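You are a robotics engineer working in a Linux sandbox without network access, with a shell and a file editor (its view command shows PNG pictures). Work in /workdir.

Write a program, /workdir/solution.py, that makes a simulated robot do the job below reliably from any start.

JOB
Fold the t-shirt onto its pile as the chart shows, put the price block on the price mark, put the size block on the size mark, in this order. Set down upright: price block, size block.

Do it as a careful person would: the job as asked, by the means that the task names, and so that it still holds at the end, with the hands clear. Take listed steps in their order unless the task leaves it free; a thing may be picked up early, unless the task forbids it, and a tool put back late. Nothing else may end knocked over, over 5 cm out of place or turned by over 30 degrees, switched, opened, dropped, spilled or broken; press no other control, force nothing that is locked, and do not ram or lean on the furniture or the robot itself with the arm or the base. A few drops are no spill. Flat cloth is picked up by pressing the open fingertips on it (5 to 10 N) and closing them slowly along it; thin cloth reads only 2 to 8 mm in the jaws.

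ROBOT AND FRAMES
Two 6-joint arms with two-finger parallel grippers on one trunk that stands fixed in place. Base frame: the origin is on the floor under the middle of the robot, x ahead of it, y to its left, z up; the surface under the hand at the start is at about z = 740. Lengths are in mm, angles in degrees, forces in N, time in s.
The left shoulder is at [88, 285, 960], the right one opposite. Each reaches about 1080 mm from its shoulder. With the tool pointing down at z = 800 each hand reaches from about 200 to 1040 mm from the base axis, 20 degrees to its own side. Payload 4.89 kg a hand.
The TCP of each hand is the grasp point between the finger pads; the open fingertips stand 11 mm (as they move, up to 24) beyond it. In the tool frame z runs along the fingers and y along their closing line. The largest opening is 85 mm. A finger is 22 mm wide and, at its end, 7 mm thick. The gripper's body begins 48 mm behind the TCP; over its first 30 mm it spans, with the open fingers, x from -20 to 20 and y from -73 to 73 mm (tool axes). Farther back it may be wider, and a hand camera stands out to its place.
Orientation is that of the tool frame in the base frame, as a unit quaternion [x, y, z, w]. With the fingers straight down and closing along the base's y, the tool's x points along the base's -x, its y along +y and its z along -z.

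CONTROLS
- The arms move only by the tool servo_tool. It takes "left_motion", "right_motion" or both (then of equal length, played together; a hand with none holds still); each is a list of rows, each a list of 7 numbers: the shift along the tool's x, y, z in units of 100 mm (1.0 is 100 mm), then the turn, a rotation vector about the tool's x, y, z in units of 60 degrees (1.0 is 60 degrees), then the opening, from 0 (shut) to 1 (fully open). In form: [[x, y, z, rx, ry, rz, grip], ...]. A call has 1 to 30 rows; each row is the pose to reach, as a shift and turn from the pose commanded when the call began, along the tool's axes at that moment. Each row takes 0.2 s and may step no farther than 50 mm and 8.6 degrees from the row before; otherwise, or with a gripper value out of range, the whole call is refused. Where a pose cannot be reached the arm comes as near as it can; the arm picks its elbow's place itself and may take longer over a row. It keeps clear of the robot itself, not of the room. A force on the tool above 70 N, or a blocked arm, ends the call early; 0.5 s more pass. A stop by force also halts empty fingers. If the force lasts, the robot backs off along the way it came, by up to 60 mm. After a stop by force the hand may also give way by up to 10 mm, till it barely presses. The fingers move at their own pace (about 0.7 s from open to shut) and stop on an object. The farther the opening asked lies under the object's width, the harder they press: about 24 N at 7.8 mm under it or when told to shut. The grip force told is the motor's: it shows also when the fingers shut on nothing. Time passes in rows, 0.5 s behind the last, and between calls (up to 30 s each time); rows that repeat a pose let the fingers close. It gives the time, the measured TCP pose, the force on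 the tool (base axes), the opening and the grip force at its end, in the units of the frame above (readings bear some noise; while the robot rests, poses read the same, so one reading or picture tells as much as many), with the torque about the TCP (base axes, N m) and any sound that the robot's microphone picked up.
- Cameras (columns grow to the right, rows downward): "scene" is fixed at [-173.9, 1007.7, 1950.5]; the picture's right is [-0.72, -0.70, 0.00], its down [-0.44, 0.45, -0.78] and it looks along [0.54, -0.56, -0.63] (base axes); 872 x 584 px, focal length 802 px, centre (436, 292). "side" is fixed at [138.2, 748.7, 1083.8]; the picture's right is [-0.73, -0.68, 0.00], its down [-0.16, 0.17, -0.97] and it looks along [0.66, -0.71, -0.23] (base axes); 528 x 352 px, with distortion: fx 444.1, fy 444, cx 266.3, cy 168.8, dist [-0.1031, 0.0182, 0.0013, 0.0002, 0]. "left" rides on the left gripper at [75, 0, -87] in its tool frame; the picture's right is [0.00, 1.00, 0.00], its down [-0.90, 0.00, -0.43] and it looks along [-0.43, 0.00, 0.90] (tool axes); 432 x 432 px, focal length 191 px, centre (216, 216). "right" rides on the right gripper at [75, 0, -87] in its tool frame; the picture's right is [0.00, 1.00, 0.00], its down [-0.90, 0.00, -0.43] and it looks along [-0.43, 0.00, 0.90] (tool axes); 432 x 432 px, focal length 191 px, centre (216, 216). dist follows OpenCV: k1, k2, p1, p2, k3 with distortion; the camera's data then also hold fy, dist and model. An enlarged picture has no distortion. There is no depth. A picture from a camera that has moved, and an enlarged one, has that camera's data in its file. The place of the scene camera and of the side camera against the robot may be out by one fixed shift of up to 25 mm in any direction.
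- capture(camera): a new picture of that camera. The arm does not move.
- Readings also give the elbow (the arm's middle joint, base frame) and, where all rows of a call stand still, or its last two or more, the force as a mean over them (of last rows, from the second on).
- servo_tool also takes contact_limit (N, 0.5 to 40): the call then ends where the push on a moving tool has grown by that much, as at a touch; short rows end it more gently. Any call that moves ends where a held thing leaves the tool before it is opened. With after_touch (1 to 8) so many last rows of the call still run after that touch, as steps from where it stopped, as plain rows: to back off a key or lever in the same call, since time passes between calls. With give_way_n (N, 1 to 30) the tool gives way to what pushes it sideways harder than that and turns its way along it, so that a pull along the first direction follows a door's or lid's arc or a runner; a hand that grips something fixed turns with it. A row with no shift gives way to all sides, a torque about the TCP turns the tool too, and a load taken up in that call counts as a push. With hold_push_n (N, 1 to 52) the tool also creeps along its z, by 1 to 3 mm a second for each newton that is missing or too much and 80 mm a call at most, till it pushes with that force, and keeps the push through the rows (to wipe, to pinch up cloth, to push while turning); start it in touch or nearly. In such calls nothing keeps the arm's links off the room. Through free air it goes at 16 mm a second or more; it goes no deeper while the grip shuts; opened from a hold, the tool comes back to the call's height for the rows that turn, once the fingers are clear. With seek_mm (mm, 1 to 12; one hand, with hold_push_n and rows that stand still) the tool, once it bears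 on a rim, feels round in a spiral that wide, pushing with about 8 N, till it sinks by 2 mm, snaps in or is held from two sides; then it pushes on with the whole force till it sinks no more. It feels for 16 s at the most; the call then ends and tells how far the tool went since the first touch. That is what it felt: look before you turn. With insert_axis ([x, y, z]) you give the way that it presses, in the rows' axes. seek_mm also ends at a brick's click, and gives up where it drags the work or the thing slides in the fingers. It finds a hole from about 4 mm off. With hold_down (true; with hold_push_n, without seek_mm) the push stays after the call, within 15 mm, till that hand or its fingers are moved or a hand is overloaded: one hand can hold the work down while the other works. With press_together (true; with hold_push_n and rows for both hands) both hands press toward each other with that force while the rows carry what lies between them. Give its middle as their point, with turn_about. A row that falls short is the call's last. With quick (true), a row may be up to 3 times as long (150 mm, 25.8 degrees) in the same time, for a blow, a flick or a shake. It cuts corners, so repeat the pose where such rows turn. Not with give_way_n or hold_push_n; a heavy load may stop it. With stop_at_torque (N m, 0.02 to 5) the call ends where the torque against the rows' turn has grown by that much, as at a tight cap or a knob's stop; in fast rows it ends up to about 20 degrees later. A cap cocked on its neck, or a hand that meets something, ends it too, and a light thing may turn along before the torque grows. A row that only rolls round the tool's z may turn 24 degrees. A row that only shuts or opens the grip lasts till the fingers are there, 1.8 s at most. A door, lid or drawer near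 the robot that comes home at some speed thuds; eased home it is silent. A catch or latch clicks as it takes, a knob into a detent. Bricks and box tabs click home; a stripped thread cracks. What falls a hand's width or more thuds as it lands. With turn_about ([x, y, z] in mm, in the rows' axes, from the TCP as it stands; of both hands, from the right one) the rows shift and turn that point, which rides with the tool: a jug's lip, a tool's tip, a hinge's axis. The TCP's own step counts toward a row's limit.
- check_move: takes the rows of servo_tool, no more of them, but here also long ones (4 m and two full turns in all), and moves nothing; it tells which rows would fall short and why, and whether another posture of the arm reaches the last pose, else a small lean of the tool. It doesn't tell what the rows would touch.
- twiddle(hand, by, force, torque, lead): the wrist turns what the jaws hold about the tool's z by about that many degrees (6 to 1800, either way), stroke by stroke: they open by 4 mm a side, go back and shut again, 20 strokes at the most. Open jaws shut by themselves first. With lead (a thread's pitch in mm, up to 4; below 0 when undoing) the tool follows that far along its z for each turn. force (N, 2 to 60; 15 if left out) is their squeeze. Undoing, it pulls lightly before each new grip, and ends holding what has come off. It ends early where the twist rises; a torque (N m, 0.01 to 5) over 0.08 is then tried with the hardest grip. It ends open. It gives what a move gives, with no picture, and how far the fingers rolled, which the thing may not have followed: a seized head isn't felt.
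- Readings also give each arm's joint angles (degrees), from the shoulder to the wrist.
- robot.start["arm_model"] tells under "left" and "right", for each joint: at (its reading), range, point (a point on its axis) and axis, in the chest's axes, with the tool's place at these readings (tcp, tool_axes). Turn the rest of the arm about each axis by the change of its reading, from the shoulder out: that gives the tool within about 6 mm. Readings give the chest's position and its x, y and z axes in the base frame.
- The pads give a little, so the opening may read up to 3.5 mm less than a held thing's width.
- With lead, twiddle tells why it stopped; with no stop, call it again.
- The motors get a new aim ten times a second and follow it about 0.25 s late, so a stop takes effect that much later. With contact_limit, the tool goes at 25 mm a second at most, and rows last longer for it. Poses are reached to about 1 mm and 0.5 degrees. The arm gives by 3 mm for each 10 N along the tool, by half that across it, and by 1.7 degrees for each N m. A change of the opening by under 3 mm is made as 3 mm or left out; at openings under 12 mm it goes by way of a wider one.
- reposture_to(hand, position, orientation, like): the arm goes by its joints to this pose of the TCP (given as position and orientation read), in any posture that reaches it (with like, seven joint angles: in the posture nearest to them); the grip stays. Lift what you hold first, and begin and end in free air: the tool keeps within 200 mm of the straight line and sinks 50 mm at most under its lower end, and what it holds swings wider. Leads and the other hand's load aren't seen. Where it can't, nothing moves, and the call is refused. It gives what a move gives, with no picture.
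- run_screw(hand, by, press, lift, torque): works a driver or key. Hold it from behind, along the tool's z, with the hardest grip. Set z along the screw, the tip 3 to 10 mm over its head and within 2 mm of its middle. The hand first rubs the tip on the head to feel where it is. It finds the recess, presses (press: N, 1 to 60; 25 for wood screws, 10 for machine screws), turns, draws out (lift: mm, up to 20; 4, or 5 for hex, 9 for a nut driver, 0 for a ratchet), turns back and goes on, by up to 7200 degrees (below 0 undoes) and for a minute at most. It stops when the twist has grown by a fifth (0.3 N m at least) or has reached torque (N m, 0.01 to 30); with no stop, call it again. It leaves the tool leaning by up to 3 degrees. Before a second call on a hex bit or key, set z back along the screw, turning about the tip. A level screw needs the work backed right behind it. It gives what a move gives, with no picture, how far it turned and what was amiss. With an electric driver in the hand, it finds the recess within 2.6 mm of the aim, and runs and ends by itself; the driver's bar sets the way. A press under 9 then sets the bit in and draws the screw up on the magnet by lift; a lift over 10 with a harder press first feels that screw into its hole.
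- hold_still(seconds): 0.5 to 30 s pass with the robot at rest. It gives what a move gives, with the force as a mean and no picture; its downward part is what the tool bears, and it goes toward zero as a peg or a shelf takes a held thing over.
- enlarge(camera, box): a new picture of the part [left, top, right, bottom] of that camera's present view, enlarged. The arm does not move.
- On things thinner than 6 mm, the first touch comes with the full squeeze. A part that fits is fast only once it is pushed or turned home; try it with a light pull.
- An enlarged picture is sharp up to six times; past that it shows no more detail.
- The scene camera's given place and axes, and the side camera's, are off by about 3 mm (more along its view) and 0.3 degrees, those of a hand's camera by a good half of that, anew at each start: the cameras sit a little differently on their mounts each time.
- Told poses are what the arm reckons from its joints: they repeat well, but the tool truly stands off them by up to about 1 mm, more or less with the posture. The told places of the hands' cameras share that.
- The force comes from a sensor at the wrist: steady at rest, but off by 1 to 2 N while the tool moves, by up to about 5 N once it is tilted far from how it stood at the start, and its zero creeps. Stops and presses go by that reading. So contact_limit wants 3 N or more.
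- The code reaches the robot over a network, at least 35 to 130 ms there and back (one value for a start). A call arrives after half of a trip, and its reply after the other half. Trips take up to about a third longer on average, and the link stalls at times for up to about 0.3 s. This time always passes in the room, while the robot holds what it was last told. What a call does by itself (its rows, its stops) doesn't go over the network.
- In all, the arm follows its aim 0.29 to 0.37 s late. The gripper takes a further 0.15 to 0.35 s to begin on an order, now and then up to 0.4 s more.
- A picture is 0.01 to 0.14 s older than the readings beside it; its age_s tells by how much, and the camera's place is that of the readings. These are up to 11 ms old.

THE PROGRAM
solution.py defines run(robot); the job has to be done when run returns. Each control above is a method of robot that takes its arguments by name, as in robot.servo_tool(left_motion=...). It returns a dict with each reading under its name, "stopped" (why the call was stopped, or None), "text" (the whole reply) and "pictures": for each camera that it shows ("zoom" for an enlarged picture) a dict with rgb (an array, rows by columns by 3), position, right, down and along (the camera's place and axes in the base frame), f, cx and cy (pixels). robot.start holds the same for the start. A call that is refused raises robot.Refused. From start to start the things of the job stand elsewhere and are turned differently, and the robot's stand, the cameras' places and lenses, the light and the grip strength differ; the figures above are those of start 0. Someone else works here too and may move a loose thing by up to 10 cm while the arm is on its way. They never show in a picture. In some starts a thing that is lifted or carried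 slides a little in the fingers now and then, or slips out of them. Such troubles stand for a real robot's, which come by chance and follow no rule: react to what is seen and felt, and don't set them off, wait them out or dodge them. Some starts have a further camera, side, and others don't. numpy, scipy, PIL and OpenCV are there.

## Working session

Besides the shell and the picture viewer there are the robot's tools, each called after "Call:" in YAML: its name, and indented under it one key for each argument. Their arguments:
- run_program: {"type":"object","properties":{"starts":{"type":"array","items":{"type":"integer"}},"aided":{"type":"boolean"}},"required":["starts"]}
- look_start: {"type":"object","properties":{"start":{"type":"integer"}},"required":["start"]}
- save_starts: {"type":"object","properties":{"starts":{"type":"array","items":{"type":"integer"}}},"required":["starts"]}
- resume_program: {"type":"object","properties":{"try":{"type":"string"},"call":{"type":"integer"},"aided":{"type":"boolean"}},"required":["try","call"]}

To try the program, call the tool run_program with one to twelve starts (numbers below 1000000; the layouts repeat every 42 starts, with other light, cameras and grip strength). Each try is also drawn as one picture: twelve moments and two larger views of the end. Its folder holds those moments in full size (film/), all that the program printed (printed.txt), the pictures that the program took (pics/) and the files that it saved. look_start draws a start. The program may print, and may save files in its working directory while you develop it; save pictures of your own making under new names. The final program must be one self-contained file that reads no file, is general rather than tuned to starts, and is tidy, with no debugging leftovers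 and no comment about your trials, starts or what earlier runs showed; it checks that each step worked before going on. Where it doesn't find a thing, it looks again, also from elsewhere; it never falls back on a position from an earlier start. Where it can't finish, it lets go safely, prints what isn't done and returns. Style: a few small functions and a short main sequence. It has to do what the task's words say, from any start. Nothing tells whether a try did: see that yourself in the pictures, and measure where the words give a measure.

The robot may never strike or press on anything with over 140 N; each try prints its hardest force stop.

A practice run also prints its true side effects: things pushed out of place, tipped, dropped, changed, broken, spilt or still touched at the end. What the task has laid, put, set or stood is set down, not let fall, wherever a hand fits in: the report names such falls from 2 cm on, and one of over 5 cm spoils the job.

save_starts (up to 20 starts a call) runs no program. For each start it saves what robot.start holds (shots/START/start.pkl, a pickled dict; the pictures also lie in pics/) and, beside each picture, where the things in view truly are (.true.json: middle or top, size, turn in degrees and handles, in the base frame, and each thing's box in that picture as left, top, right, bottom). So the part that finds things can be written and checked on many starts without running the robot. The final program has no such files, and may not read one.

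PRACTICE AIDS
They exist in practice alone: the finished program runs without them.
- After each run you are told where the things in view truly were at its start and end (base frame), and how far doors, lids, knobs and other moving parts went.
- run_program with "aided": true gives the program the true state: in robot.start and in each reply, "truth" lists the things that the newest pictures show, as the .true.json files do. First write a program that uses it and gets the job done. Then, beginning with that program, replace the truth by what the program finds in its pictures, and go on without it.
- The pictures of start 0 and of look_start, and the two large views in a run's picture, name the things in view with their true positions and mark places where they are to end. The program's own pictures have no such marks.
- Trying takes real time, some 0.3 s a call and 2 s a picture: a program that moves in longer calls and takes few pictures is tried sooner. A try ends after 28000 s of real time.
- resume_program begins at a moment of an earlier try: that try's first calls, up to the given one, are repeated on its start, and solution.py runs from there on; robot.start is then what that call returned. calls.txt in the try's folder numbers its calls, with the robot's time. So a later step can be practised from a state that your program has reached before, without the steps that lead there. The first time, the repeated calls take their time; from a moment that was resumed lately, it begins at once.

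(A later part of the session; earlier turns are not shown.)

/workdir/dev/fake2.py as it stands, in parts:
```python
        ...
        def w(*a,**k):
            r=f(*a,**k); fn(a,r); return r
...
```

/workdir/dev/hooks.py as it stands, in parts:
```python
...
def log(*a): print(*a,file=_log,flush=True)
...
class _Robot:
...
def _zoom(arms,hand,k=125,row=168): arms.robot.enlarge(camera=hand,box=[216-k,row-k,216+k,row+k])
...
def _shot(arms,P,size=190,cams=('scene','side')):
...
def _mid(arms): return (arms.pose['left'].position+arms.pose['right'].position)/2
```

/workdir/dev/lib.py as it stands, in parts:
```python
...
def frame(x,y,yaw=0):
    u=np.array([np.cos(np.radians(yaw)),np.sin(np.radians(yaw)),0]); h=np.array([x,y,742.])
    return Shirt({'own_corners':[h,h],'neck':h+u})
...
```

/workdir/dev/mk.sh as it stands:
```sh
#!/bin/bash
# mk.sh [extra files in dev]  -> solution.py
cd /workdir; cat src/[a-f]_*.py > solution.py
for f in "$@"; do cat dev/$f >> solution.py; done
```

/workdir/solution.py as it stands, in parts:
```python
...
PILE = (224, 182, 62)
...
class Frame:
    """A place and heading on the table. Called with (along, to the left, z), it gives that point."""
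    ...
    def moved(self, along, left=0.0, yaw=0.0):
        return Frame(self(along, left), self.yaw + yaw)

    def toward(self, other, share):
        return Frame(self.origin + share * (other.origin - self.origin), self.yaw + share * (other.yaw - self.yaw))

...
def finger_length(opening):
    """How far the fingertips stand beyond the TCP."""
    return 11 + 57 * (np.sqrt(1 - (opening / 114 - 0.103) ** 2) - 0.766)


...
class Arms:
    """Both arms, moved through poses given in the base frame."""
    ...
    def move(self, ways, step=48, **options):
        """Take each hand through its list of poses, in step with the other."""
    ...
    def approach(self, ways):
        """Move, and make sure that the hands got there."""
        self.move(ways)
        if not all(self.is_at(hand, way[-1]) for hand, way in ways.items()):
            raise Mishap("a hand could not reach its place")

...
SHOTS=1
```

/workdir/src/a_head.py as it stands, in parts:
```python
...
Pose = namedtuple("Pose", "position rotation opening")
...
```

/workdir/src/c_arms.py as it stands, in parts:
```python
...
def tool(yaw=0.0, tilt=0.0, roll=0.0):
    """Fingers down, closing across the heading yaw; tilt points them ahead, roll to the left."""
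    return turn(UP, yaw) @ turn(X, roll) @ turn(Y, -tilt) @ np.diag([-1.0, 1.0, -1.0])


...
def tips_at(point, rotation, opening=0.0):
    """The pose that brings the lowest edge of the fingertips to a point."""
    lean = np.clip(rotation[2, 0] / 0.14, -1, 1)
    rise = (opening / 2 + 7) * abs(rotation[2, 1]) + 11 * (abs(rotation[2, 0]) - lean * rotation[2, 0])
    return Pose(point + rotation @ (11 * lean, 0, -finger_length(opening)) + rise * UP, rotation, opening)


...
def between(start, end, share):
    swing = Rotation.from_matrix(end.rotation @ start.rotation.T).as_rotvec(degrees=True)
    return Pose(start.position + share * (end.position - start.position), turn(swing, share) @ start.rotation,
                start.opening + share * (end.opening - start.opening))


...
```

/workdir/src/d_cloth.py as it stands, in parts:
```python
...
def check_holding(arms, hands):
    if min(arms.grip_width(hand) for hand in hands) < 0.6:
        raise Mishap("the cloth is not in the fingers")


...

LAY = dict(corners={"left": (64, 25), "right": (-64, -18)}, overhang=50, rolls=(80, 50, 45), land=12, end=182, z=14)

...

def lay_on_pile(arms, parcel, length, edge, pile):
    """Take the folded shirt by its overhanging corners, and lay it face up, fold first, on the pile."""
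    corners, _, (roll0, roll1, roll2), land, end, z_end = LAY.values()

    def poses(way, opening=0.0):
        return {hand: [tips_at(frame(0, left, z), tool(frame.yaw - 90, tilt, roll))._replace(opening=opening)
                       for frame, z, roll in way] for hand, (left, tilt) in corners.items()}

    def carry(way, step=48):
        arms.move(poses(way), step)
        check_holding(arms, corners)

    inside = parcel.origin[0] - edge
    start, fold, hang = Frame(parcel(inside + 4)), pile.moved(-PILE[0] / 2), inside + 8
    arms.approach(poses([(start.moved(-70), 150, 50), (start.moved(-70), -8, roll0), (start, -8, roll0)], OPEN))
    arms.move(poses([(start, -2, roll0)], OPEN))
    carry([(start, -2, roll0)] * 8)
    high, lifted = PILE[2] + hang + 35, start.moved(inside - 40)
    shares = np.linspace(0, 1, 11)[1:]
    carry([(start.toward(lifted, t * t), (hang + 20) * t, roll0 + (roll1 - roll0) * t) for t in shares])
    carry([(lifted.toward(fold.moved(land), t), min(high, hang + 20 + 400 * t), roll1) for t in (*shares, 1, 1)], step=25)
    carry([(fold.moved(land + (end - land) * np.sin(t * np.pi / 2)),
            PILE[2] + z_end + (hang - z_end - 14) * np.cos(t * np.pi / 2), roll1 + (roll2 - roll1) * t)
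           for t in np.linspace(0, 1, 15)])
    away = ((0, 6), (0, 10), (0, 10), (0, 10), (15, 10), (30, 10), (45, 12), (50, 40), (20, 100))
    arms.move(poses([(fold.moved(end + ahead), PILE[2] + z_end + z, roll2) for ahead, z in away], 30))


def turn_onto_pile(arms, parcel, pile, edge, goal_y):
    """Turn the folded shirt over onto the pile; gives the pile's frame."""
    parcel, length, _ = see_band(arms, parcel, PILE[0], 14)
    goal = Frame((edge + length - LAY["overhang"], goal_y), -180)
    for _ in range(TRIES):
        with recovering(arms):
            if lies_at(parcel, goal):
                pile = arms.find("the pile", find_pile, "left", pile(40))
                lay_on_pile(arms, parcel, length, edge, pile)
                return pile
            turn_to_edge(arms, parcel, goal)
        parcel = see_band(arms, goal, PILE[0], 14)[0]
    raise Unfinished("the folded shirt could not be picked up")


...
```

```bash
cd /workdir/dev && cat > k5.py <<'EOF'
from k2 import *
print([AM['right']['range'][j] for j in J])
def go(h,p):
    s=Pose(np.array([650,-300 if h=='right' else 170,1000.]),tool(),0); q,_=ik(h,s.position,s.rotation); w=0
    for t in np.linspace(0,1,10): b=between(s,p,t); q,e=ik(h,b.position,b.rotation,q); w=max(w,e)
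    return round(w),q.round().astype(int).tolist()
for y in(-250,-150,-50):
  for roll in(60,80):
    for back in(0,50):
        print(y,roll,back,*[(h[0],tl,go(h,tips_at(np.array([583-back,y+s*64,732]),tool(-90,tl,roll)))) for h,s,tl in(('right',-1,0),('right',-1,-18),('right',-1,-35),('left',1,25))])
EOF
python3 k5.py
```

```text
[[-170.0, 170.0], [-95.0, 112.0], [2.0, 164.0], [-66.0, 273.0], [-170.0, 170.0], [-175.0, 175.0]]
-250 60 0 ('r', 0, (0, [-6, 64, 139, 263, 85, 87])) ('r', -18, (0, [-20, 65, 141, 261, 55, 78])) ('r', -35, (0, [-30, 64, 140, 242, 31, 61])) ('l', 25, (0, [45, 65, 93, 221, 105, -68]))
-250 60 50 ('r', 0, (6, [-7, 69, 145, 273, 84, 87])) ('r', -18, (0, [-24, 73, 147, 273, 52, 75])) ('r', -35, (0, [-36, 69, 148, 247, 28, 51])) ('l', 25, (0, [49, 64, 98, 224, 108, -67]))
-250 80 0 ('r', 0, (104, [-6, 82, 130, 273, 84, 89])) ('r', -18, (87, [-23, 83, 130, 273, 49, 85])) ('r', -35, (11, [-33, 80, 127, 273, 23, 76])) ('l', 25, (0, [47, 77, 84, 241, 111, -82]))
-250 80 50 ('r', 0, (208, [-8, 91, 139, 273, 82, 89])) ('r', -18, (159, [-30, 92, 137, 273, 43, 83])) ('r', -35, (29, [-40, 86, 135, 273, 16, 66])) ('l', 25, (0, [51, 76, 88, 245, 115, -81]))
-150 60 0 ('r', 0, (0, [13, 61, 132, 253, 101, 97])) ('r', -18, (0, [0, 63, 136, 259, 72, 90])) ('r', -35, (0, [-13, 66, 135, 255, 44, 81])) ('l', 25, (0, [37, 62, 108, 233, 98, -72]))
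-150 60 50 ('r', 0, (0, [15, 63, 138, 260, 103, 98])) ('r', -18, (0, [0, 68, 142, 269, 72, 90])) ('r', -35, (0, [-15, 70, 142, 265, 42, 79])) ('l', 25, (0, [41, 62, 112, 236, 101, -70]))
-150 80 0 ('r', 0, (33, [15, 77, 122, 273, 104, 93])) ('r', -18, (72, [-1, 80, 126, 273, 71, 90])) ('r', -35, (42, [-15, 80, 125, 273, 41, 86])) ('l', 25, (0, [39, 75, 99, 254, 103, -84]))
-150 80 50 ('r', 0, (79, [17, 80, 128, 273, 107, 93])) ('r', -18, (146, [-2, 86, 133, 273, 70, 90])) ('r', -35, (94, [-18, 85, 131, 273, 38, 85])) ('l', 25, (0, [43, 74, 103, 258, 107, -83]))
-50 60 0 ('r', 0, (0, [28, 59, 124, 239, 114, 105])) ('r', -18, (0, [17, 61, 128, 251, 87, 99])) ('r', -35, (0, [5, 64, 129, 255, 59, 93])) ('l', 25, (0, [26, 61, 119, 244, 88, -77]))
-50 60 50 ('r', 0, (0, [32, 59, 129, 244, 117, 107])) ('r', -18, (0, [20, 63, 133, 258, 90, 100])) ('r', -35, (0, [6, 67, 135, 263, 60, 93])) ('l', 25, (0, [30, 62, 125, 249, 91, -76]))
-50 80 0 ('r', 0, (0, [30, 74, 113, 266, 120, 96])) ('r', -18, (13, [18, 76, 119, 273, 89, 93])) ('r', -35, (25, [5, 77, 120, 273, 60, 91])) ('l', 25, (0, [28, 75, 111, 266, 92, -85]))
-50 80 50 ('r', 0, (0, [34, 75, 118, 270, 124, 97])) ('r', -18, (55, [21, 78, 124, 273, 92, 94])) ('r', -35, (74, [6, 81, 126, 273, 61, 91])) ('l', 25, (0, [31, 75, 115, 272, 96, -85]))
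```

```bash
cd /workdir && python3 - <<'EOF'
d=open('src/d_cloth.py').read()
old=d[d.index('def lay_on_pile'):d.index('def turn_onto_pile')]
d=d.replace(old,'''def lay_on_pile(arms, parcel, length, edge, pile):
    """Scoop the folded shirt up by its overhanging corners, and lay it face up, fold first, on the pile."""
    corners, _, (roll0, roll1, roll2), land, end, z_end = LAY.values()

    def pose(hand, frame, z, roll, opening=0.0):
        left, tilt = corners[hand]
        rotation = tool(frame.yaw - 90, tilt, roll)
        return Pose(frame(0, left, z) + rotation @ (0, opening / 2, -finger_length(opening)), rotation, opening)

    def ways(steps):
        return {hand: [pose(hand, *step) for step in steps] for hand in corners}

    def carry(steps, **options):
        arms.move(ways(steps), **options)
        check_holding(arms, corners)

    inside = parcel.origin[0] - edge + 8
    start, fold, hang = Frame(parcel(inside)), pile.moved(-PILE[0] / 2), inside
    arms.approach(ways([(start.moved(-50), 120, roll1, 60), (start.moved(-50), -45, roll0 - 5, 60), (start, -45, roll0, 60)]))
    arms.move(ways([(start, 2, roll0, 60)]), step=12)
    carry([(start, 2, roll0, opening) for opening in (50, 40, 30, 20, 10, 0, 0, 0, 0)])
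    high, lifted = PILE[2] + hang + 35, start.moved(inside - 40)
    shares = np.linspace(0, 1, 11)[1:]
    carry([(start.toward(lifted, t * t), (hang + 20) * t, roll0 + (roll1 - roll0) * t) for t in shares])
    carry([(lifted.toward(fold.moved(land), t), min(high, hang + 20 + 400 * t), roll1) for t in (*shares, 1, 1)], step=25)
    carry([(fold.moved(land + (end - land) * np.sin(t * np.pi / 2)),
            PILE[2] + z_end + (hang - z_end - 8) * np.cos(t * np.pi / 2), roll1 + (roll2 - roll1) * t)
           for t in np.linspace(0, 1, 15)])
    away = ((0, 0, 15), (0, 0, 30), (0, 0, 30), (0, 0, 30), (15, 0, 30), (30, 0, 30), (45, 2, 30), (50, 30, 30), (20, 90, 30))
    arms.move(ways([(fold.moved(end + ahead), PILE[2] + z_end + z, roll2, opening) for ahead, z, opening in away]))


''')
d=d.replace("overhang=50, rolls=(80, 50, 45), land=12, end=182, z=14","overhang=46, rolls=(62, 50, 45), land=12, end=182, z=26")
open('src/d_cloth.py','w').write(d)
EOF
cat > dev/x5.py <<'EOF'
_move=Arms.move
def _move2(s,ways,step=48,**o):
    names=[_sys._getframe(i).f_code.co_name for i in(1,2)]
    if 'lay_on_pile' in names and SHOTS:
        n=len(ways['left']); cuts=[0,7,n] if n==15 else [0,n]
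        for a,b in zip(cuts,cuts[1:]):
            _move(s,{h:w[a:b] for h,w in ways.items()},step,**o); m=_mid(s)
            if m[0]<640 and m[2]<790:
                _shot(s,m+[40,0,-10],110,('side',)); _zoom(s,'left',90,230)
            elif n!=9: _shot(s,[m[0]-(40 if b==15 else 0),m[1],max(m[2]-110,830)],190,('side',))
    else: _move(s,ways,step,**o)
Arms.move=_move2
def run(robot):
    arms=Arms(_Robot(robot))
    turn_onto_pile(arms,Frame((710,-120),-90),Frame((820,130)),EDGE,-150)
    log('wall',round(_time.time()-_T0))
EOF
python3 dev/fake2.py 0 1 2 4 5 8 9 11 13 15 17 19 21 25 2>&1 | cut -c1-120 | sed 's/|.*//' | grep -v "{} clear ([0-9]*, 'fing', 'fing'" | grep -B1 "^  " | cut -c1-120 | head -20;  dev/mk.sh hooks.py x5.py; echo "SHOTS=1;EDGE=587" >> solution.py
```

```text
start 4 time 177 calls 105 pile [880.0, 131.0] 4.0 edge 637.0 
     approach<lay_on_pile call 70: short {'left cam': 'low'} clear (49, 'fing', 'fing', 13)
     lay_on_pile<turn_onto_pile call 71: short {'left cam': 'low'} clear (49, 'fing', 'fing', 0)
--
start 11 time 179 calls 105 pile [807.0, 197.0] 7.0 edge 637.0 
     approach<lay_on_pile call 70: short {'left cam': 'low'} clear (49, 'fing', 'fing', 13)
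     lay_on_pile<turn_onto_pile call 71: short {'left cam': 'low'} clear (49, 'fing', 'fing', 0)
--
start 15 time 176 calls 105 pile [837.0, 165.0] 15.0 edge 637.0 
     approach<lay_on_pile call 70: short {'left cam': 'low'} clear (49, 'fing', 'fing', 13)
     lay_on_pile<turn_onto_pile call 71: short {'left cam': 'low'} clear (49, 'fing', 'fing', 0)
--
start 19 time 178 calls 105 pile [805.0, 109.0] 0.0 edge 637.0 
     approach<lay_on_pile call 70: short {'left cam': 'low'} clear (49, 'fing', 'fing', 13)
     lay_on_pile<turn_onto_pile call 71: short {'left cam': 'low'} clear (49, 'fing', 'fing', 0)
```

```bash
cd /workdir; ls; ls runs | tail -20; wc -l src/* solution.py; cat src/d_cloth.py
```

```text
dev
pics
runs
shots
solution.py
src
src_old1
start0
016_start19
016_start3
017_start19
017_start3
018_start3
019_start12
019_start3
019_start4
019_start6
020_start6
021_start3
022_start3
023_start3
024_start10
024_start12
024_start4
024_start6
025_start12
026_start12
027_start12
  107 src/a_head.py
  159 src/b_vision.py
  132 src/c_arms.py
  245 src/d_cloth.py
  115 src/e_blocks.py
   24 src/f_main.py
  897 solution.py
 1679 total
# ---------------------------------------------------------------- handling cloth

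def slide(arms, frames, spots, thickness=3):
    """Press on the cloth and slide it through the frames: with two hands shut, or with one hand open."""
    def pose(hand, frame, z=0.0):
        along, left, tilt = spots[hand]
        point = frame(along, left, z)
        if len(spots) == 1:
            return tips_at(point, tool(frame.yaw + 180, tilt), OPEN)
        dx, dy = point[:2] - ARM_BASE[hand]
        return tips_at(point, tool(np.degrees(np.arctan2(dy, dx)), tilt))

    arms.approach({hand: [pose(hand, frames[0], thickness + z) for z in (47, 0)] for hand in spots})
    arms.press(spots)
    offset = {hand: arms.pose[hand].position - pose(hand, frames[0]).position for hand in spots}
    arms.move({hand: [shifted(pose(hand, frame), offset[hand]) for frame in frames[1:]] for hand in spots}, step=20)
    arms.shift(spots, 60 * UP)


def sweep(start, goal):
    """Frames that take the shirt from start to goal, its right hem corner swinging wide of the pile."""
    corner, frames = np.array([0, -167, 0]), []
    bulge = 40 * abs(goal.yaw - start.yaw) / 75
    for share in np.linspace(0, 1, 9):
        place = start(*corner) * (1 - share) + goal(*corner) * share - bulge * np.sin(np.pi * share) * X
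        frames.append(Frame(place, start.yaw + share * (goal.yaw - start.yaw)).moved(0, -corner[1]))
    return frames


def check_holding(arms, hands):
    if min(arms.grip_width(hand) for hand in hands) < 0.6:
        raise Mishap("the cloth is not in the fingers")


def pinch(arms, grips, opening):
    """Pinch up an edge: the inner pad stays on the cloth while the outer one scrapes in over the edge.

    grips: hand -> (place of the inner pad, yaw, tilt, LEFT or RIGHT for the side on which the edge lies).
    """
    outward = {hand: side * turn(UP, yaw) @ Y for hand, (_, yaw, _, side) in grips.items()}
    arms.approach({hand: [tips_at(point + outward[hand] * opening / 2 + z * UP, tool(yaw, tilt, -3 * side), opening)
                          for z in (40, 2)] for hand, (point, yaw, tilt, side) in grips.items()})
    arms.press(grips)
    closing = ((0.15, 0.75), (0.4, 0.5), (0.7, 0), (1, 0), (1, 0), (1, 0))
    arms.move({hand: [shifted(arms.pose[hand], -outward[hand] * gone * opening / 2, left * opening)
                      for gone, left in closing] for hand in grips}, hold_push_n=8)
    arms.shift(grips, 9 * UP)
    check_holding(arms, grips)


def release(arms, ends):
    """Open the fingers and comb the pinched edge out flat. ends: hand -> (place, rotation, way to comb)."""
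    strokes = ((0, 0), (4, 0), (10, 0), (12, 0), (20, 0), (30, 15), (30, 60))
    arms.move({hand: [tips_at(point + way * ahead + z * UP, rotation, 24) for ahead, z in strokes]
               for hand, (point, rotation, way) in ends.items()})


def side_reach(shirt, outline, side):
    """How far the cloth reaches to one side of the shirt's middle, where each hand works."""
    along, left = shirt.to_local(outline).T
    return {hand: np.max(side * left[abs(along - at) < 30], initial=0) for hand, at in (("left", 50), ("right", 350))}


def unfolded(shirt, outline, side):
    """The hands at whose end this side is not folded in."""
    return [hand for hand, reach in side_reach(shirt, outline, side).items() if reach > HALF_WIDTH + 25]


def turn_side_over(arms, shirt, outline, side, edge):
    """Pinch a side at its hem and its sleeve, and lay it over like a page."""
    grips, arcs, ends = {}, {}, {}
    for hand in unfolded(shirt, outline, side):
        hold = HOLDS[side][hand]
        spot = np.add(hold.edge, (max(0, edge + 14 - shirt(hold.edge[0], side * hold.edge[1])[0]), 0))
        outward = (turn(UP, hold.yaw) @ Y)[:2]
        rim = shirt.to_local(outline) * (1, side) - spot
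        ahead = rim[(abs(rim @ (outward[1], -outward[0])) < 8) & (abs(rim @ outward) < 60)] @ outward
        along, left = spot + (max(ahead, default=0) - hold.depth) * outward
        spare = HALF_WIDTH - side_reach(shirt, outline, -side)[hand]
        crease = hold.crease + (np.clip(spare, -8, 8) / 2 if abs(spare) < 25 else 0)
        grips[hand] = shirt(along, side * left), shirt.yaw + side * hold.yaw, hold.tilt, side
        arcs[hand] = []
        for share in np.linspace(0, 1, 17)[1:]:
            yaw = shirt.yaw + side * hold.yaw * (1 - 2 * share)
            point = shirt(along, side * (crease + (left - crease) * np.cos(share * np.pi)),
                          6 + 6 * share + 0.8 * (left - crease) * np.sin(share * np.pi))
            arcs[hand].append(tips_at(point, tool(yaw, hold.tilt)))
        ends[hand] = point, tool(yaw, hold.tilt), -side * turn(UP, yaw) @ Y
    pinch(arms, grips, 38)
    arms.move(arcs)
    release(arms, ends)


def see_shirt(arms, guess):
    return arms.find("the t-shirt", lambda picture: find_shirt(picture, guess), "right", guess(220))


def see_fold(arms, shirt):
    """The shirt and its outline after a fold; where its shape no longer tells, its frame stays as it was."""
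    def finder(picture):
        outline = cloth_outline(plan_view(picture, 3), shirt(220))
        return None if outline is None else find_shirt(picture, shirt) or (shirt, outline)

    return arms.find("the t-shirt", finder, "right", shirt(220))


def see_band(arms, guess, length, z):
    return arms.find("the t-shirt", lambda picture: find_band(picture, guess, z), "right", guess(length / 2))


def lies_at(frame, goal):
    return np.linalg.norm(frame.origin - goal.origin) < 15 and abs(frame.yaw - goal.yaw) < 5


def fold_side(arms, shirt, outline, side, goal, edge):
    """Slide the shirt to the goal, where both hands reach that side, and fold it in."""
    for _ in range(TRIES):
        if len(unfolded(shirt, outline, side)) == 2 and not lies_at(shirt, goal):
            with recovering(arms):
                slide(arms, sweep(shirt, goal), SPOTS[side])
            shirt, outline = see_shirt(arms, goal)
        else:
            with recovering(arms):
                turn_side_over(arms, shirt, outline, side, edge)
            shirt, outline = see_fold(arms, shirt)
        if not unfolded(shirt, outline, side):
            return shirt, outline
    raise Unfinished("a side would not fold in")


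def collar_end(picture, band):
    """How far along the band its collar lies, or None."""
    outlines = patches(morph(coloured(plan_view(picture, 4), "orange"), cv2.MORPH_OPEN, 7), 3000)
    along, left = band.to_local(np.vstack(outlines or [np.zeros((1, 2))])).T
    return max(along[(abs(left) < 70) & (along > 0)], default=None)


HEM = dict(spots={"left": (-70, 35), "right": (66, 5)}, depth=26, short=22, z=20, roll=-15)


def turn_hem_over(arms, band, length):
    """Bring the hem up to the collar, which the lifted hem first draws within the left hand's reach."""
    spots, depth, short, z_end, roll_end = HEM.values()

    def carry(way, rolls):
        arms.move({hand: [tips_at(band(along, left, z), tool(band.yaw + 90, tilt, roll))
                          for (along, z), roll in zip(way, rolls)] for hand, (left, tilt) in spots.items()})

    pinch(arms, {hand: (band(depth, left), band.yaw + 90, tilt, LEFT) for hand, (left, tilt) in spots.items()}, 38)
    radius = (length - short) / 2 - depth
    end = min(length - short - depth, band.origin[1] + 320)
    top = min(depth + 100, end - 264)
    carry([(depth + (top - depth) * t, 6 + 224 * np.sin(t * np.pi / 2)) for t in np.linspace(0, 1, 9)[1:]], [0] * 8)
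    carry([(top + (end - radius - top) * t, 230 - 60 * t * t) for t in np.linspace(0, 1, 6)[1:]], [0] * 5)
    apex, collar = end - radius, collar_end(arms.picture("right"), band)
    if collar is not None and abs(collar - short - depth - end) < 70:
        end = collar - short - depth
    shares = np.linspace(0, 1, 11)[1:]
    carry([(apex + (end - apex) * np.sin(t * np.pi / 2), z_end + (170 - z_end) * np.cos(t * np.pi / 2) * (1 - 0.3 * t))
           for t in shares], roll_end * shares)
    release(arms, {hand: (band(end, left, z_end), tool(band.yaw + 90, tilt, roll_end), band.axes @ X)
                   for hand, (left, tilt) in spots.items()})


def fold_hem(arms, band, goal):
    """Slide the band to the goal, where both hands reach its hem, and fold it in half."""
    band, length, _ = see_band(arms, band, 440, 6)
    for _ in range(TRIES):
        with recovering(arms):
            if lies_at(band, goal):
                turn_hem_over(arms, band, length)
            else:
                slide(arms, [band, goal], SPOTS["hem"])
        band, length, _ = see_band(arms, goal, 440, 6)
        if length < PILE[0] + 40:
            return band
    raise Unfinished("the hem would not fold up")


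LAY = dict(corners={"left": (64, 25), "right": (-64, -18)}, overhang=46, rolls=(62, 50, 45), land=12, end=182, z=26)


def turn_to_edge(arms, parcel, goal):
    """Turn the folded shirt clear of the table's edge, and draw its open end out over that."""
    centre, turned = parcel.moved(100), goal.moved(10)
    frames = [centre.toward(turned, share).moved(-100) for share in np.linspace(0, 1, 7)]
    slide(arms, frames + [goal], {"right": (100, 0, 0)}, 12)


def lay_on_pile(arms, parcel, length, edge, pile):
    """Scoop the folded shirt up by its overhanging corners, and lay it face up, fold first, on the pile."""
    corners, _, (roll0, roll1, roll2), land, end, z_end = LAY.values()

    def pose(hand, frame, z, roll, opening=0.0):
        left, tilt = corners[hand]
        rotation = tool(frame.yaw - 90, tilt, roll)
        return Pose(frame(0, left, z) + rotation @ (0, opening / 2, -finger_length(opening)), rotation, opening)

    def ways(steps):
        return {hand: [pose(hand, *step) for step in steps] for hand in corners}

    def carry(steps, **options):
        arms.move(ways(steps), **options)
        check_holding(arms, corners)

    inside = parcel.origin[0] - edge + 8
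    start, fold, hang = Frame(parcel(inside)), pile.moved(-PILE[0] / 2), inside
    arms.approach(ways([(start.moved(-50), 120, roll1, 60), (start.moved(-50), -45, roll0 - 5, 60), (start, -45, roll0, 60)]))
    arms.move(ways([(start, 2, roll0, 60)]), step=12)
    carry([(start, 2, roll0, opening) for opening in (50, 40, 30, 20, 10, 0, 0, 0, 0)])
    high, lifted = PILE[2] + hang + 35, start.moved(inside - 40)
    shares = np.linspace(0, 1, 11)[1:]
    carry([(start.toward(lifted, t * t), (hang + 20) * t, roll0 + (roll1 - roll0) * t) for t in shares])
    carry([(lifted.toward(fold.moved(land), t), min(high, hang + 20 + 400 * t), roll1) for t in (*shares, 1, 1)], step=25)
    carry([(fold.moved(land + (end - land) * np.sin(t * np.pi / 2)),
            PILE[2] + z_end + (hang - z_end - 8) * np.cos(t * np.pi / 2), roll1 + (roll2 - roll1) * t)
           for t in np.linspace(0, 1, 15)])
    away = ((0, 0, 15), (0, 0, 30), (0, 0, 30), (0, 0, 30), (15, 0, 30), (30, 0, 30), (45, 2, 30), (50, 30, 30), (20, 90, 30))
    arms.move(ways([(fold.moved(end + ahead), PILE[2] + z_end + z, roll2, opening) for ahead, z, opening in away]))


def turn_onto_pile(arms, parcel, pile, edge, goal_y):
    """Turn the folded shirt over onto the pile; gives the pile's frame."""
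    parcel, length, _ = see_band(arms, parcel, PILE[0], 14)
    goal = Frame((edge + length - LAY["overhang"], goal_y), -180)
    for _ in range(TRIES):
        with recovering(arms):
            if lies_at(parcel, goal):
                pile = arms.find("the pile", find_pile, "left", pile(40))
                lay_on_pile(arms, parcel, length, edge, pile)
                return pile
            turn_to_edge(arms, parcel, goal)
        parcel = see_band(arms, goal, PILE[0], 14)[0]
    raise Unfinished("the folded shirt could not be picked up")


def fold_shirt(arms, edge, pile):
    clear_y = pile.to_base(FOLDED)[:, 1].min() - 5
    shirt, outline = see_shirt(arms, Frame((edge + 30, -300)))
    shirt, outline = fold_side(arms, shirt, outline, LEFT, Frame((min(edge + 3, 607), min(-400, clear_y - 315))), edge)
    shirt, outline = fold_side(arms, shirt, outline, RIGHT, Frame((edge + 185, min(-130, clear_y - 70)), -75), edge)
    parcel = fold_hem(arms, shirt, Frame((edge + 105, min(-70, clear_y - 60)), -90))
    return turn_onto_pile(arms, parcel, pile, edge, min(-150, clear_y - 150))
```

```bash
cd /workdir; cat src/a_head.py src/c_arms.py src/f_main.py; cat dev/x5.py dev/hooks.py
```

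```text
"""Fold a t-shirt onto its pile as the chart shows, then set the price and size blocks on their marks.

Lengths are in mm, angles in degrees and forces in N. A height called z counts from the table top.
"""
from collections import namedtuple
from contextlib import contextmanager

import cv2
import numpy as np
from scipy import ndimage, optimize
from scipy.spatial.transform import Rotation

TABLE = 740.0
X, Y, UP = np.eye(3)
ARM_BASE = {"left": (60, 420), "right": (60, -420)}
PARKING = {"left": (560, 170, 1000), "right": (600, -520, 1000)}
OPEN = 85.0
TRIES = 6

# The flat shirt's left half as (distance from the hem, distance from the middle).
HALF_SHIRT = [(0, 0), (0, 164), (261, 167), (248, 204), (336, 259), (344, 252), (398, 160),
              (434, 68), (446, 53), (433, 20), (431, 0)]
# The same for a folded shirt, from its centre.
HALF_FOLDED = [(-112, 0), (-110, 60), (-105, 80), (-92, 85), (0, 88), (87, 90), (97, 62), (109, 49),
               (99, 22), (96, 0)]
PILE = (224, 182, 62)
HALF_WIDTH = 90
BLOCK = (55, 28, 34)
MARK = (62, 84)
COLOUR = {"price": "yellow", "size": "blue"}

# Plan views have one pixel a millimetre, with rows along x and columns along y.
PLAN_CORNER, PLAN_SIZE = np.array([480, -900]), (720, 1500)

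Pose = namedtuple("Pose", "position rotation opening")

# Where a side is pinched: the point of the edge, the edge's direction, how far in the inner pad
# stands, the tool's tilt, and the distance from the shirt's middle of the line that it swings round.
Hold = namedtuple("Hold", "edge yaw depth tilt crease")
LEFT, RIGHT = 1, -1
HOLDS = {LEFT: {"left": Hold((14, 167), 0, 28, 47, 97), "right": Hold((341, 261), -13, 30, 22, 101)},
         RIGHT: {"left": Hold((22, 167), 0, 28, 25, 97), "right": Hold((349, 248), -35, 28, 0, 105)}}
# Where the hands press to slide the shirt before each fold, as (along, to the left, tilt).
SPOTS = {LEFT: {"left": (50, 30, 35), "right": (310, -150, 20)},
         RIGHT: {"left": (34, 50, 35), "right": (330, -150, 20)},
         "hem": {"left": (40, -55, 30), "right": (400, -50, 5)}}


class Unfinished(Exception):
    """A step could not be done."""


class Mishap(Unfinished):
    """A move went wrong; the step may be tried again."""


# ---------------------------------------------------------------- geometry

def turn(axis, angle):
    return Rotation.from_rotvec(np.asarray(axis) * angle, degrees=True).as_matrix()


def wrapped(angle):
    return (angle + 180) % 360 - 180


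class Frame:
    """A place and heading on the table. Called with (along, to the left, z), it gives that point."""

    def __init__(self, origin, yaw=0.0):
        self.origin, self.yaw = np.array([origin[0], origin[1], TABLE]), float(yaw)
        self.axes = turn(UP, yaw)

    def __call__(self, along, left=0.0, z=0.0):
        return self.origin + self.axes @ (along, left, z)

    def moved(self, along, left=0.0, yaw=0.0):
        return Frame(self(along, left), self.yaw + yaw)

    def toward(self, other, share):
        return Frame(self.origin + share * (other.origin - self.origin), self.yaw + share * (other.yaw - self.yaw))

    def to_base(self, points):
        return np.asarray(points) @ self.axes[:2, :2].T + self.origin[:2]

    def to_local(self, points):
        return (np.asarray(points)[..., :2] - self.origin[:2]) @ self.axes[:2, :2]


def trace(corners, step=4):
    """Evenly spaced points along a line through the corners."""
    corners = np.array(corners, float)
    run = np.r_[0, np.cumsum(np.linalg.norm(np.diff(corners, axis=0), axis=1))]
    return np.column_stack([np.interp(np.arange(0, run[-1], step), run, c) for c in corners.T])


def rectangle(length, width, step=4):
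    return trace(np.array([(1, 1), (1, -1), (-1, -1), (-1, 1), (1, 1)]) * (length / 2, width / 2), step)


def mirrored(half):
    return trace(half + [(along, -left) for along, left in half[::-1]])


SHIRT, FOLDED = mirrored(HALF_SHIRT), mirrored(HALF_FOLDED)


# ---------------------------------------------------------------- moving the arms

def tool(yaw=0.0, tilt=0.0, roll=0.0):
    """Fingers down, closing across the heading yaw; tilt points them ahead, roll to the left."""
    return turn(UP, yaw) @ turn(X, roll) @ turn(Y, -tilt) @ np.diag([-1.0, 1.0, -1.0])


def finger_length(opening):
    """How far the fingertips stand beyond the TCP."""
    return 11 + 57 * (np.sqrt(1 - (opening / 114 - 0.103) ** 2) - 0.766)


def tips_at(point, rotation, opening=0.0):
    """The pose that brings the lowest edge of the fingertips to a point."""
    lean = np.clip(rotation[2, 0] / 0.14, -1, 1)
    rise = (opening / 2 + 7) * abs(rotation[2, 1]) + 11 * (abs(rotation[2, 0]) - lean * rotation[2, 0])
    return Pose(point + rotation @ (11 * lean, 0, -finger_length(opening)) + rise * UP, rotation, opening)


def shifted(pose, shift, opening=None):
    return Pose(pose.position + shift, pose.rotation, pose.opening if opening is None else opening)


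def between(start, end, share):
    swing = Rotation.from_matrix(end.rotation @ start.rotation.T).as_rotvec(degrees=True)
    return Pose(start.position + share * (end.position - start.position), turn(swing, share) @ start.rotation,
                start.opening + share * (end.opening - start.opening))


def as_row(start, end):
    swing = Rotation.from_matrix(start.rotation.T @ end.rotation).as_rotvec(degrees=True)
    shift = start.rotation.T @ (end.position - start.position)
    return [float(v) for v in (*shift / 100, *swing / 60, np.clip(end.opening / OPEN, 0, 1))]


def row_count(start, end, step):
    row = np.array(as_row(start, end))
    return int(np.ceil(max(1, np.linalg.norm(row[:3]) * 100 / step, np.linalg.norm(row[3:6]) * 60 / 8.3)))


class Arms:
    """Both arms, moved through poses given in the base frame."""

    def __init__(self, robot):
        self.robot, self.reading = robot, robot.start
        self.pose = {hand: self.measured(hand, OPEN) for hand in ARM_BASE}

    def measured(self, hand, opening):
        rotation = Rotation.from_quat(self.reading[hand + "_orientation"]).as_matrix()
        return Pose(np.array(self.reading[hand + "_position"], float), rotation, opening)

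    def grip_width(self, hand):
        return self.reading[hand + "_grip_width"]

    def move(self, ways, step=48, **options):
        """Take each hand through its list of poses, in step with the other."""
        paths = {hand: [self.pose[hand]] for hand in ways}
        for poses in zip(*ways.values()):
            legs = {hand: (paths[hand][-1], pose) for hand, pose in zip(ways, poses)}
            count = max(row_count(*leg, step) for leg in legs.values())
            for hand, leg in legs.items():
                paths[hand] += [between(*leg, (row + 1) / count) for row in range(count)]
        for first in range(1, len(paths[hand]), 30):
            self.play({hand: path[first:first + 30] for hand, path in paths.items()}, options)

    def play(self, paths, options):
        rows = {hand + "_motion": [as_row(self.pose[hand], pose) for pose in path] for hand, path in paths.items()}
        self.reading = self.robot.servo_tool(**rows, **options)
        stopped = self.reading["stopped"]
        for hand, path in paths.items():
            reached = self.measured(hand, path[-1].opening)
            fell_short = (np.linalg.norm(reached.position - path[-1].position) > 1.5
                          and np.linalg.norm(self.reading[hand + "_contact_force"]) < 4)
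            self.pose[hand] = reached if stopped or fell_short or "hold_push_n" in options else path[-1]
        if stopped and "contact_limit" not in options:
            raise Mishap(stopped)

    def shift(self, hands, shift, opening=None, **options):
        self.move({hand: [shifted(self.pose[hand], shift, opening)] for hand in hands}, **options)

    def press(self, hands):
        self.move({hand: [self.pose[hand]] * 5 for hand in hands}, hold_push_n=8)

    def approach(self, ways):
        """Move, and make sure that the hands got there."""
        self.move(ways)
        if not all(self.is_at(hand, way[-1]) for hand, way in ways.items()):
            raise Mishap("a hand could not reach its place")

    def is_at(self, hand, pose):
        return np.linalg.norm(self.pose[hand].position - pose.position) < 6

    def let_go(self):
        """Open the fingers a little where they are, and take the hands up."""
        loose = {hand: shifted(pose, 0, min(OPEN, self.grip_width(hand) + 22)) for hand, pose in self.pose.items()}
        self.move({hand: [pose] * 3 + [shifted(pose, 60 * UP)] for hand, pose in loose.items()})

    def make_way(self, hand, pose):
        """Take one hand to a pose and park the other, in whichever order the arms get past each other."""
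        other = "right" if hand == "left" else "left"
        for mover, goal in [(other, Pose(np.array(PARKING[other], float), tool(), OPEN)), (hand, pose)] * 2:
            if not self.is_at(mover, goal):
                self.move({mover: [goal]})

    def look(self, hand, point, height=330):
        """A picture from above a point."""
        offset = np.array(point[:2]) - (10, 0) - ARM_BASE[hand]
        place = ARM_BASE[hand] + offset * min(1, 790 / np.linalg.norm(offset))
        self.make_way(hand, Pose(np.array([*place, TABLE + height]), tool(), OPEN))
        return self.picture(hand)

    def picture(self, camera):
        return self.robot.capture(camera=camera)["pictures"][camera]

    def find(self, what, finder, hand, point, height=330):
        """What the finder makes of a look at the point, or else of looks from elsewhere."""
        for dx, dy, dz in ((0, 0, 0), (-50, 70, 30), (50, -70, 30), (-60, -130, 60), (0, 150, 60)):
            found = finder(self.look(hand, (point[0] + dx, point[1] + dy), height + dz))
            if found is not None:
                return found
        raise Unfinished(f"{what} is not to be seen")


@contextmanager
def recovering(arms):
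    """After a mishap, let go and carry on; the caller looks at what came of it."""
    try:
        yield
    except Mishap:
        arms.let_go()


# ---------------------------------------------------------------- the job

def survey(arms):
    """The table's near edge, the marks and the pile."""
    def finder(picture):
        marks, pile = {name: find_mark(picture, name) for name in COLOUR}, find_pile(picture)
        return (table_edge(picture), marks, pile) if pile and all(marks.values()) else None

    return arms.find("the pile with its marks", finder, "left", (770, 150), 350)


def run(robot):
    arms = Arms(robot)
    to_do = ["t-shirt", "price block", "size block"]
    try:
        edge, marks, pile = survey(arms)
        pile = fold_shirt(arms, edge, pile)
        to_do.remove("t-shirt")
        places = {}
        for name in ("price", "size", "price"):
            set_block(arms, name, marks, pile, places)
    except (Unfinished, robot.Refused) as trouble:
        print(f"Not done: {', '.join(to_do)} ({trouble})")
        arms.let_go()
_move=Arms.move
def _move2(s,ways,step=48,**o):
    names=[_sys._getframe(i).f_code.co_name for i in(1,2)]
    if 'lay_on_pile' in names and SHOTS:
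        n=len(ways['left']); cuts=[0,7,n] if n==15 else [0,n]
        for a,b in zip(cuts,cuts[1:]):
            _move(s,{h:w[a:b] for h,w in ways.items()},step,**o); m=_mid(s)
            if m[0]<640 and m[2]<790:
                _shot(s,m+[40,0,-10],110,('side',)); _zoom(s,'left',90,230)
            elif n!=9: _shot(s,[m[0]-(40 if b==15 else 0),m[1],max(m[2]-110,830)],190,('side',))
    else: _move(s,ways,step,**o)
Arms.move=_move2
def run(robot):
    arms=Arms(_Robot(robot))
    turn_onto_pile(arms,Frame((710,-120),-90),Frame((820,130)),EDGE,-150)
    log('wall',round(_time.time()-_T0))


# ================= development hooks
import time as _time, sys as _sys
np.set_printoptions(precision=1,suppress=True,linewidth=200)
_log=open('log.txt','w'); _N=[0]; _A=[None]; _T0=_time.time()
def log(*a): print(*a,file=_log,flush=True)
def _who():
    f=_sys._getframe(2); n=[]
    while f and len(n)<3:
        if f.f_code.co_name[0] not in '_<' and f.f_code.co_name not in('move','play','shift','call'): n.append(f.f_code.co_name)
        f=f.f_back
    return '<'.join(n[:2])
def _fmt(v):
    if isinstance(v,Frame): return f'F({v.origin[0]:.0f},{v.origin[1]:.0f},{v.yaw:.1f})'
    if isinstance(v,(tuple,list)): return '('+' '.join(_fmt(x) for x in v)+')'
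    if isinstance(v,np.ndarray): return str(v) if v.size<8 else '..'
    if isinstance(v,dict): return '{}'
    if isinstance(v,float): return f'{v:.1f}'
    return str(v)
class _Robot:
    def __init__(s,r): s.r=r; s.start=r.start; s.Refused=r.Refused; s.truth=None
    def __getattr__(s,k):
        def call(**kw):
            r=getattr(s.r,k)(**kw); _N[0]+=1
            if r.get('truth'):
                s.truth=r['truth']
                for t in s.truth:
                    if t['name']=='orange t-shirt' and k=='capture': log('   truth',t['top_z'],np.array(t['own_corners']).astype(int).tolist(),t['neck'])
            if k!='servo_tool': log(f'[{_N[0]}] {k} {kw.get("camera","")}')
            return r
        return call
_play=Arms.play
def _play2(s,paths,options):
    try: _play(s,paths,options)
    finally:
        r=s.reading
        log(f"[{_N[0]}] {_who()} t={r['clock']:.0f}",*[f"| {h[0]} {np.array(r[h+'_position']).round().astype(int)} e{np.array(r[h+'_position'])-p[-1].position} F{np.array(r[h+'_contact_force'])} w{r[h+'_grip_width']} f{r[h+'_finger_force']}" for h,p in paths.items()],r['stopped'] or '')
Arms.play=_play2
def _logged(n):
    f=globals()[n]
    def g(*a,**k):
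        r=f(*a,**k); log('  >',n,_fmt(r)); return r
    globals()[n]=g
for _n in 'find_shirt find_band find_pile find_mark find_block table_edge stands_at collar_end plan_grasp'.split(): _logged(_n)
def _zoom(arms,hand,k=125,row=168): arms.robot.enlarge(camera=hand,box=[216-k,row-k,216+k,row+k])
def _after(n,fn):
    f=globals()[n]
    def g(arms,*a,**k):
        r=f(arms,*a,**k); fn(arms,r); return r
    globals()[n]=g
def _peek(arms,h,P,yaw,dist=320,tilt=42):
    R=tool(yaw,tilt); ax=turn(R[:,1],8)@R@np.array([-.43,0,.9])
    arms.move({h:[Pose(np.array(P)-dist*ax-R@np.array([75,0,-87.]),R,OPEN)]}); _zoom(arms,h,85,185)
def _pileview(arms,pile):
    p=arms.look('left',pile(60),360)
    find_band(p,pile.moved(-112),72); log('  pile fold end',_fmt(pile.moved(-112)))
    _peek(arms,'left',pile(0,0,70),pile.yaw-70); _scan(arms,'left',pile,'pile',z0=62)
_after('see_fold',lambda arms,r:(_zoom(arms,'right',140,155),log('  reach',[round(v) for s in(1,-1) for v in side_reach(*r,s).values()])))
def _sb(arms,r):
    if r[1]>300 and abs(r[0].yaw+90)<8: _zoom(arms,'right',125)
    if r[1]<300 and _sys._getframe(2).f_code.co_name!='fold_hem': _zoom(arms,'right',80)
_after('see_band',_sb)
_after('turn_onto_pile',_pileview)
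_run=run
def run(robot):
    try: _run(_Robot(robot))
    finally: log('wall',round(_time.time()-_T0))
import pickle as _pk
def _scan(arms,hand,fr,name,half=(135,115),z0=0):
    "three close pictures for a stereo height map"
    pics=[]; C=fr(0,0,z0+15); H=300 if half[0]<150 else 330
    for dx,dy in((0,-75),(-70,0),(0,75)):
        R=tool(0,0); cam=C+[dx-60,dy,H+60]; arms.make_way(hand,Pose(cam-R@[75,0,-87.],R,OPEN))
        d=np.array([fr(a*half[0],s*half[1],z0+15) for a in(-1,1) for s in(-1,1)])-cam
        zz=d@(R@[-.43,0,.9]); px=np.column_stack([216+191*(d@R[:,1])/zz,216+191*(d@(R@[-.9,0,-.43]))/zz]).clip(0,432)
        pics.append(arms.robot.enlarge(camera=hand,box=[int(v) for v in(*px.min(0),*px.max(0))])['pictures']['zoom'])
    _pk.dump(dict(pics=pics,origin=fr.origin,yaw=fr.yaw,half=half,z0=z0),open(f'scan_{_N[0]:03d}_{name}.pkl','wb'))
_START={(866, -223): 0, (849, -193): 1, (867, -300): 2, (835, -262): 3, (897, -301): 4, (856, -284): 5, (840, -281): 6, (850, -287): 7, (850, -299): 8, (848, -278): 9, (841, -305): 10, (892, -188): 11, (840, -269): 12, (846, -416): 13, (819, -201): 14, (889, -279): 15, (899, -292): 16, (850, -286): 17, (849, -340): 18, (900, -289): 19, (844, -319): 20, (867, -327): 21, (850, -316): 22, (845, -290): 23, (846, -288): 24, (837, -364): 25}
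def _shirt(truth): return [t for t in truth if t['name']=='orange t-shirt'][0]
def _no(robot):
    c=_shirt(robot.start['truth'])['centre']; return _START.get((round(c[0]),round(c[1])))
def _band(arms,guess,length,z):
    r=see_band(arms,guess,length,z); t=_shirt(arms.robot.truth)
    log('  BAND',_fmt(r),'top',t['top_z']-740,'corners',np.column_stack([r[0].to_local(t['own_corners']),np.array(t['own_corners'])[:,2]-740]).round().astype(int).tolist(),'neck',r[0].to_local(t['neck']).round()); return r
import json as _json, os as _os
def _shot(arms,P,size=190,cams=('scene','side')):
    for c in cams:
        if c not in _CAM:
            try: _CAM[c]=arms.robot.capture(camera=c)['pictures'][c]
            except Exception: _CAM[c]=None
        p=_CAM[c]
        if p is None: continue
        d=np.array(P)-p['position']; z=d@p['along']; u=p['cx']+p['f']*(d@p['right'])/z; v=p['cy']+p['f']*(d@p['down'])/z; k=p['f']*size/z
        H,W=p['rgb'].shape[:2]
        arms.robot.enlarge(camera=c,box=[int(max(0,u-k)),int(max(0,v-k)),int(min(W,u+k)),int(min(H,v+k))])
_CAM={}; _RUN=''
def _mid(arms): return (arms.pose['left'].position+arms.pose['right'].position)/2
```

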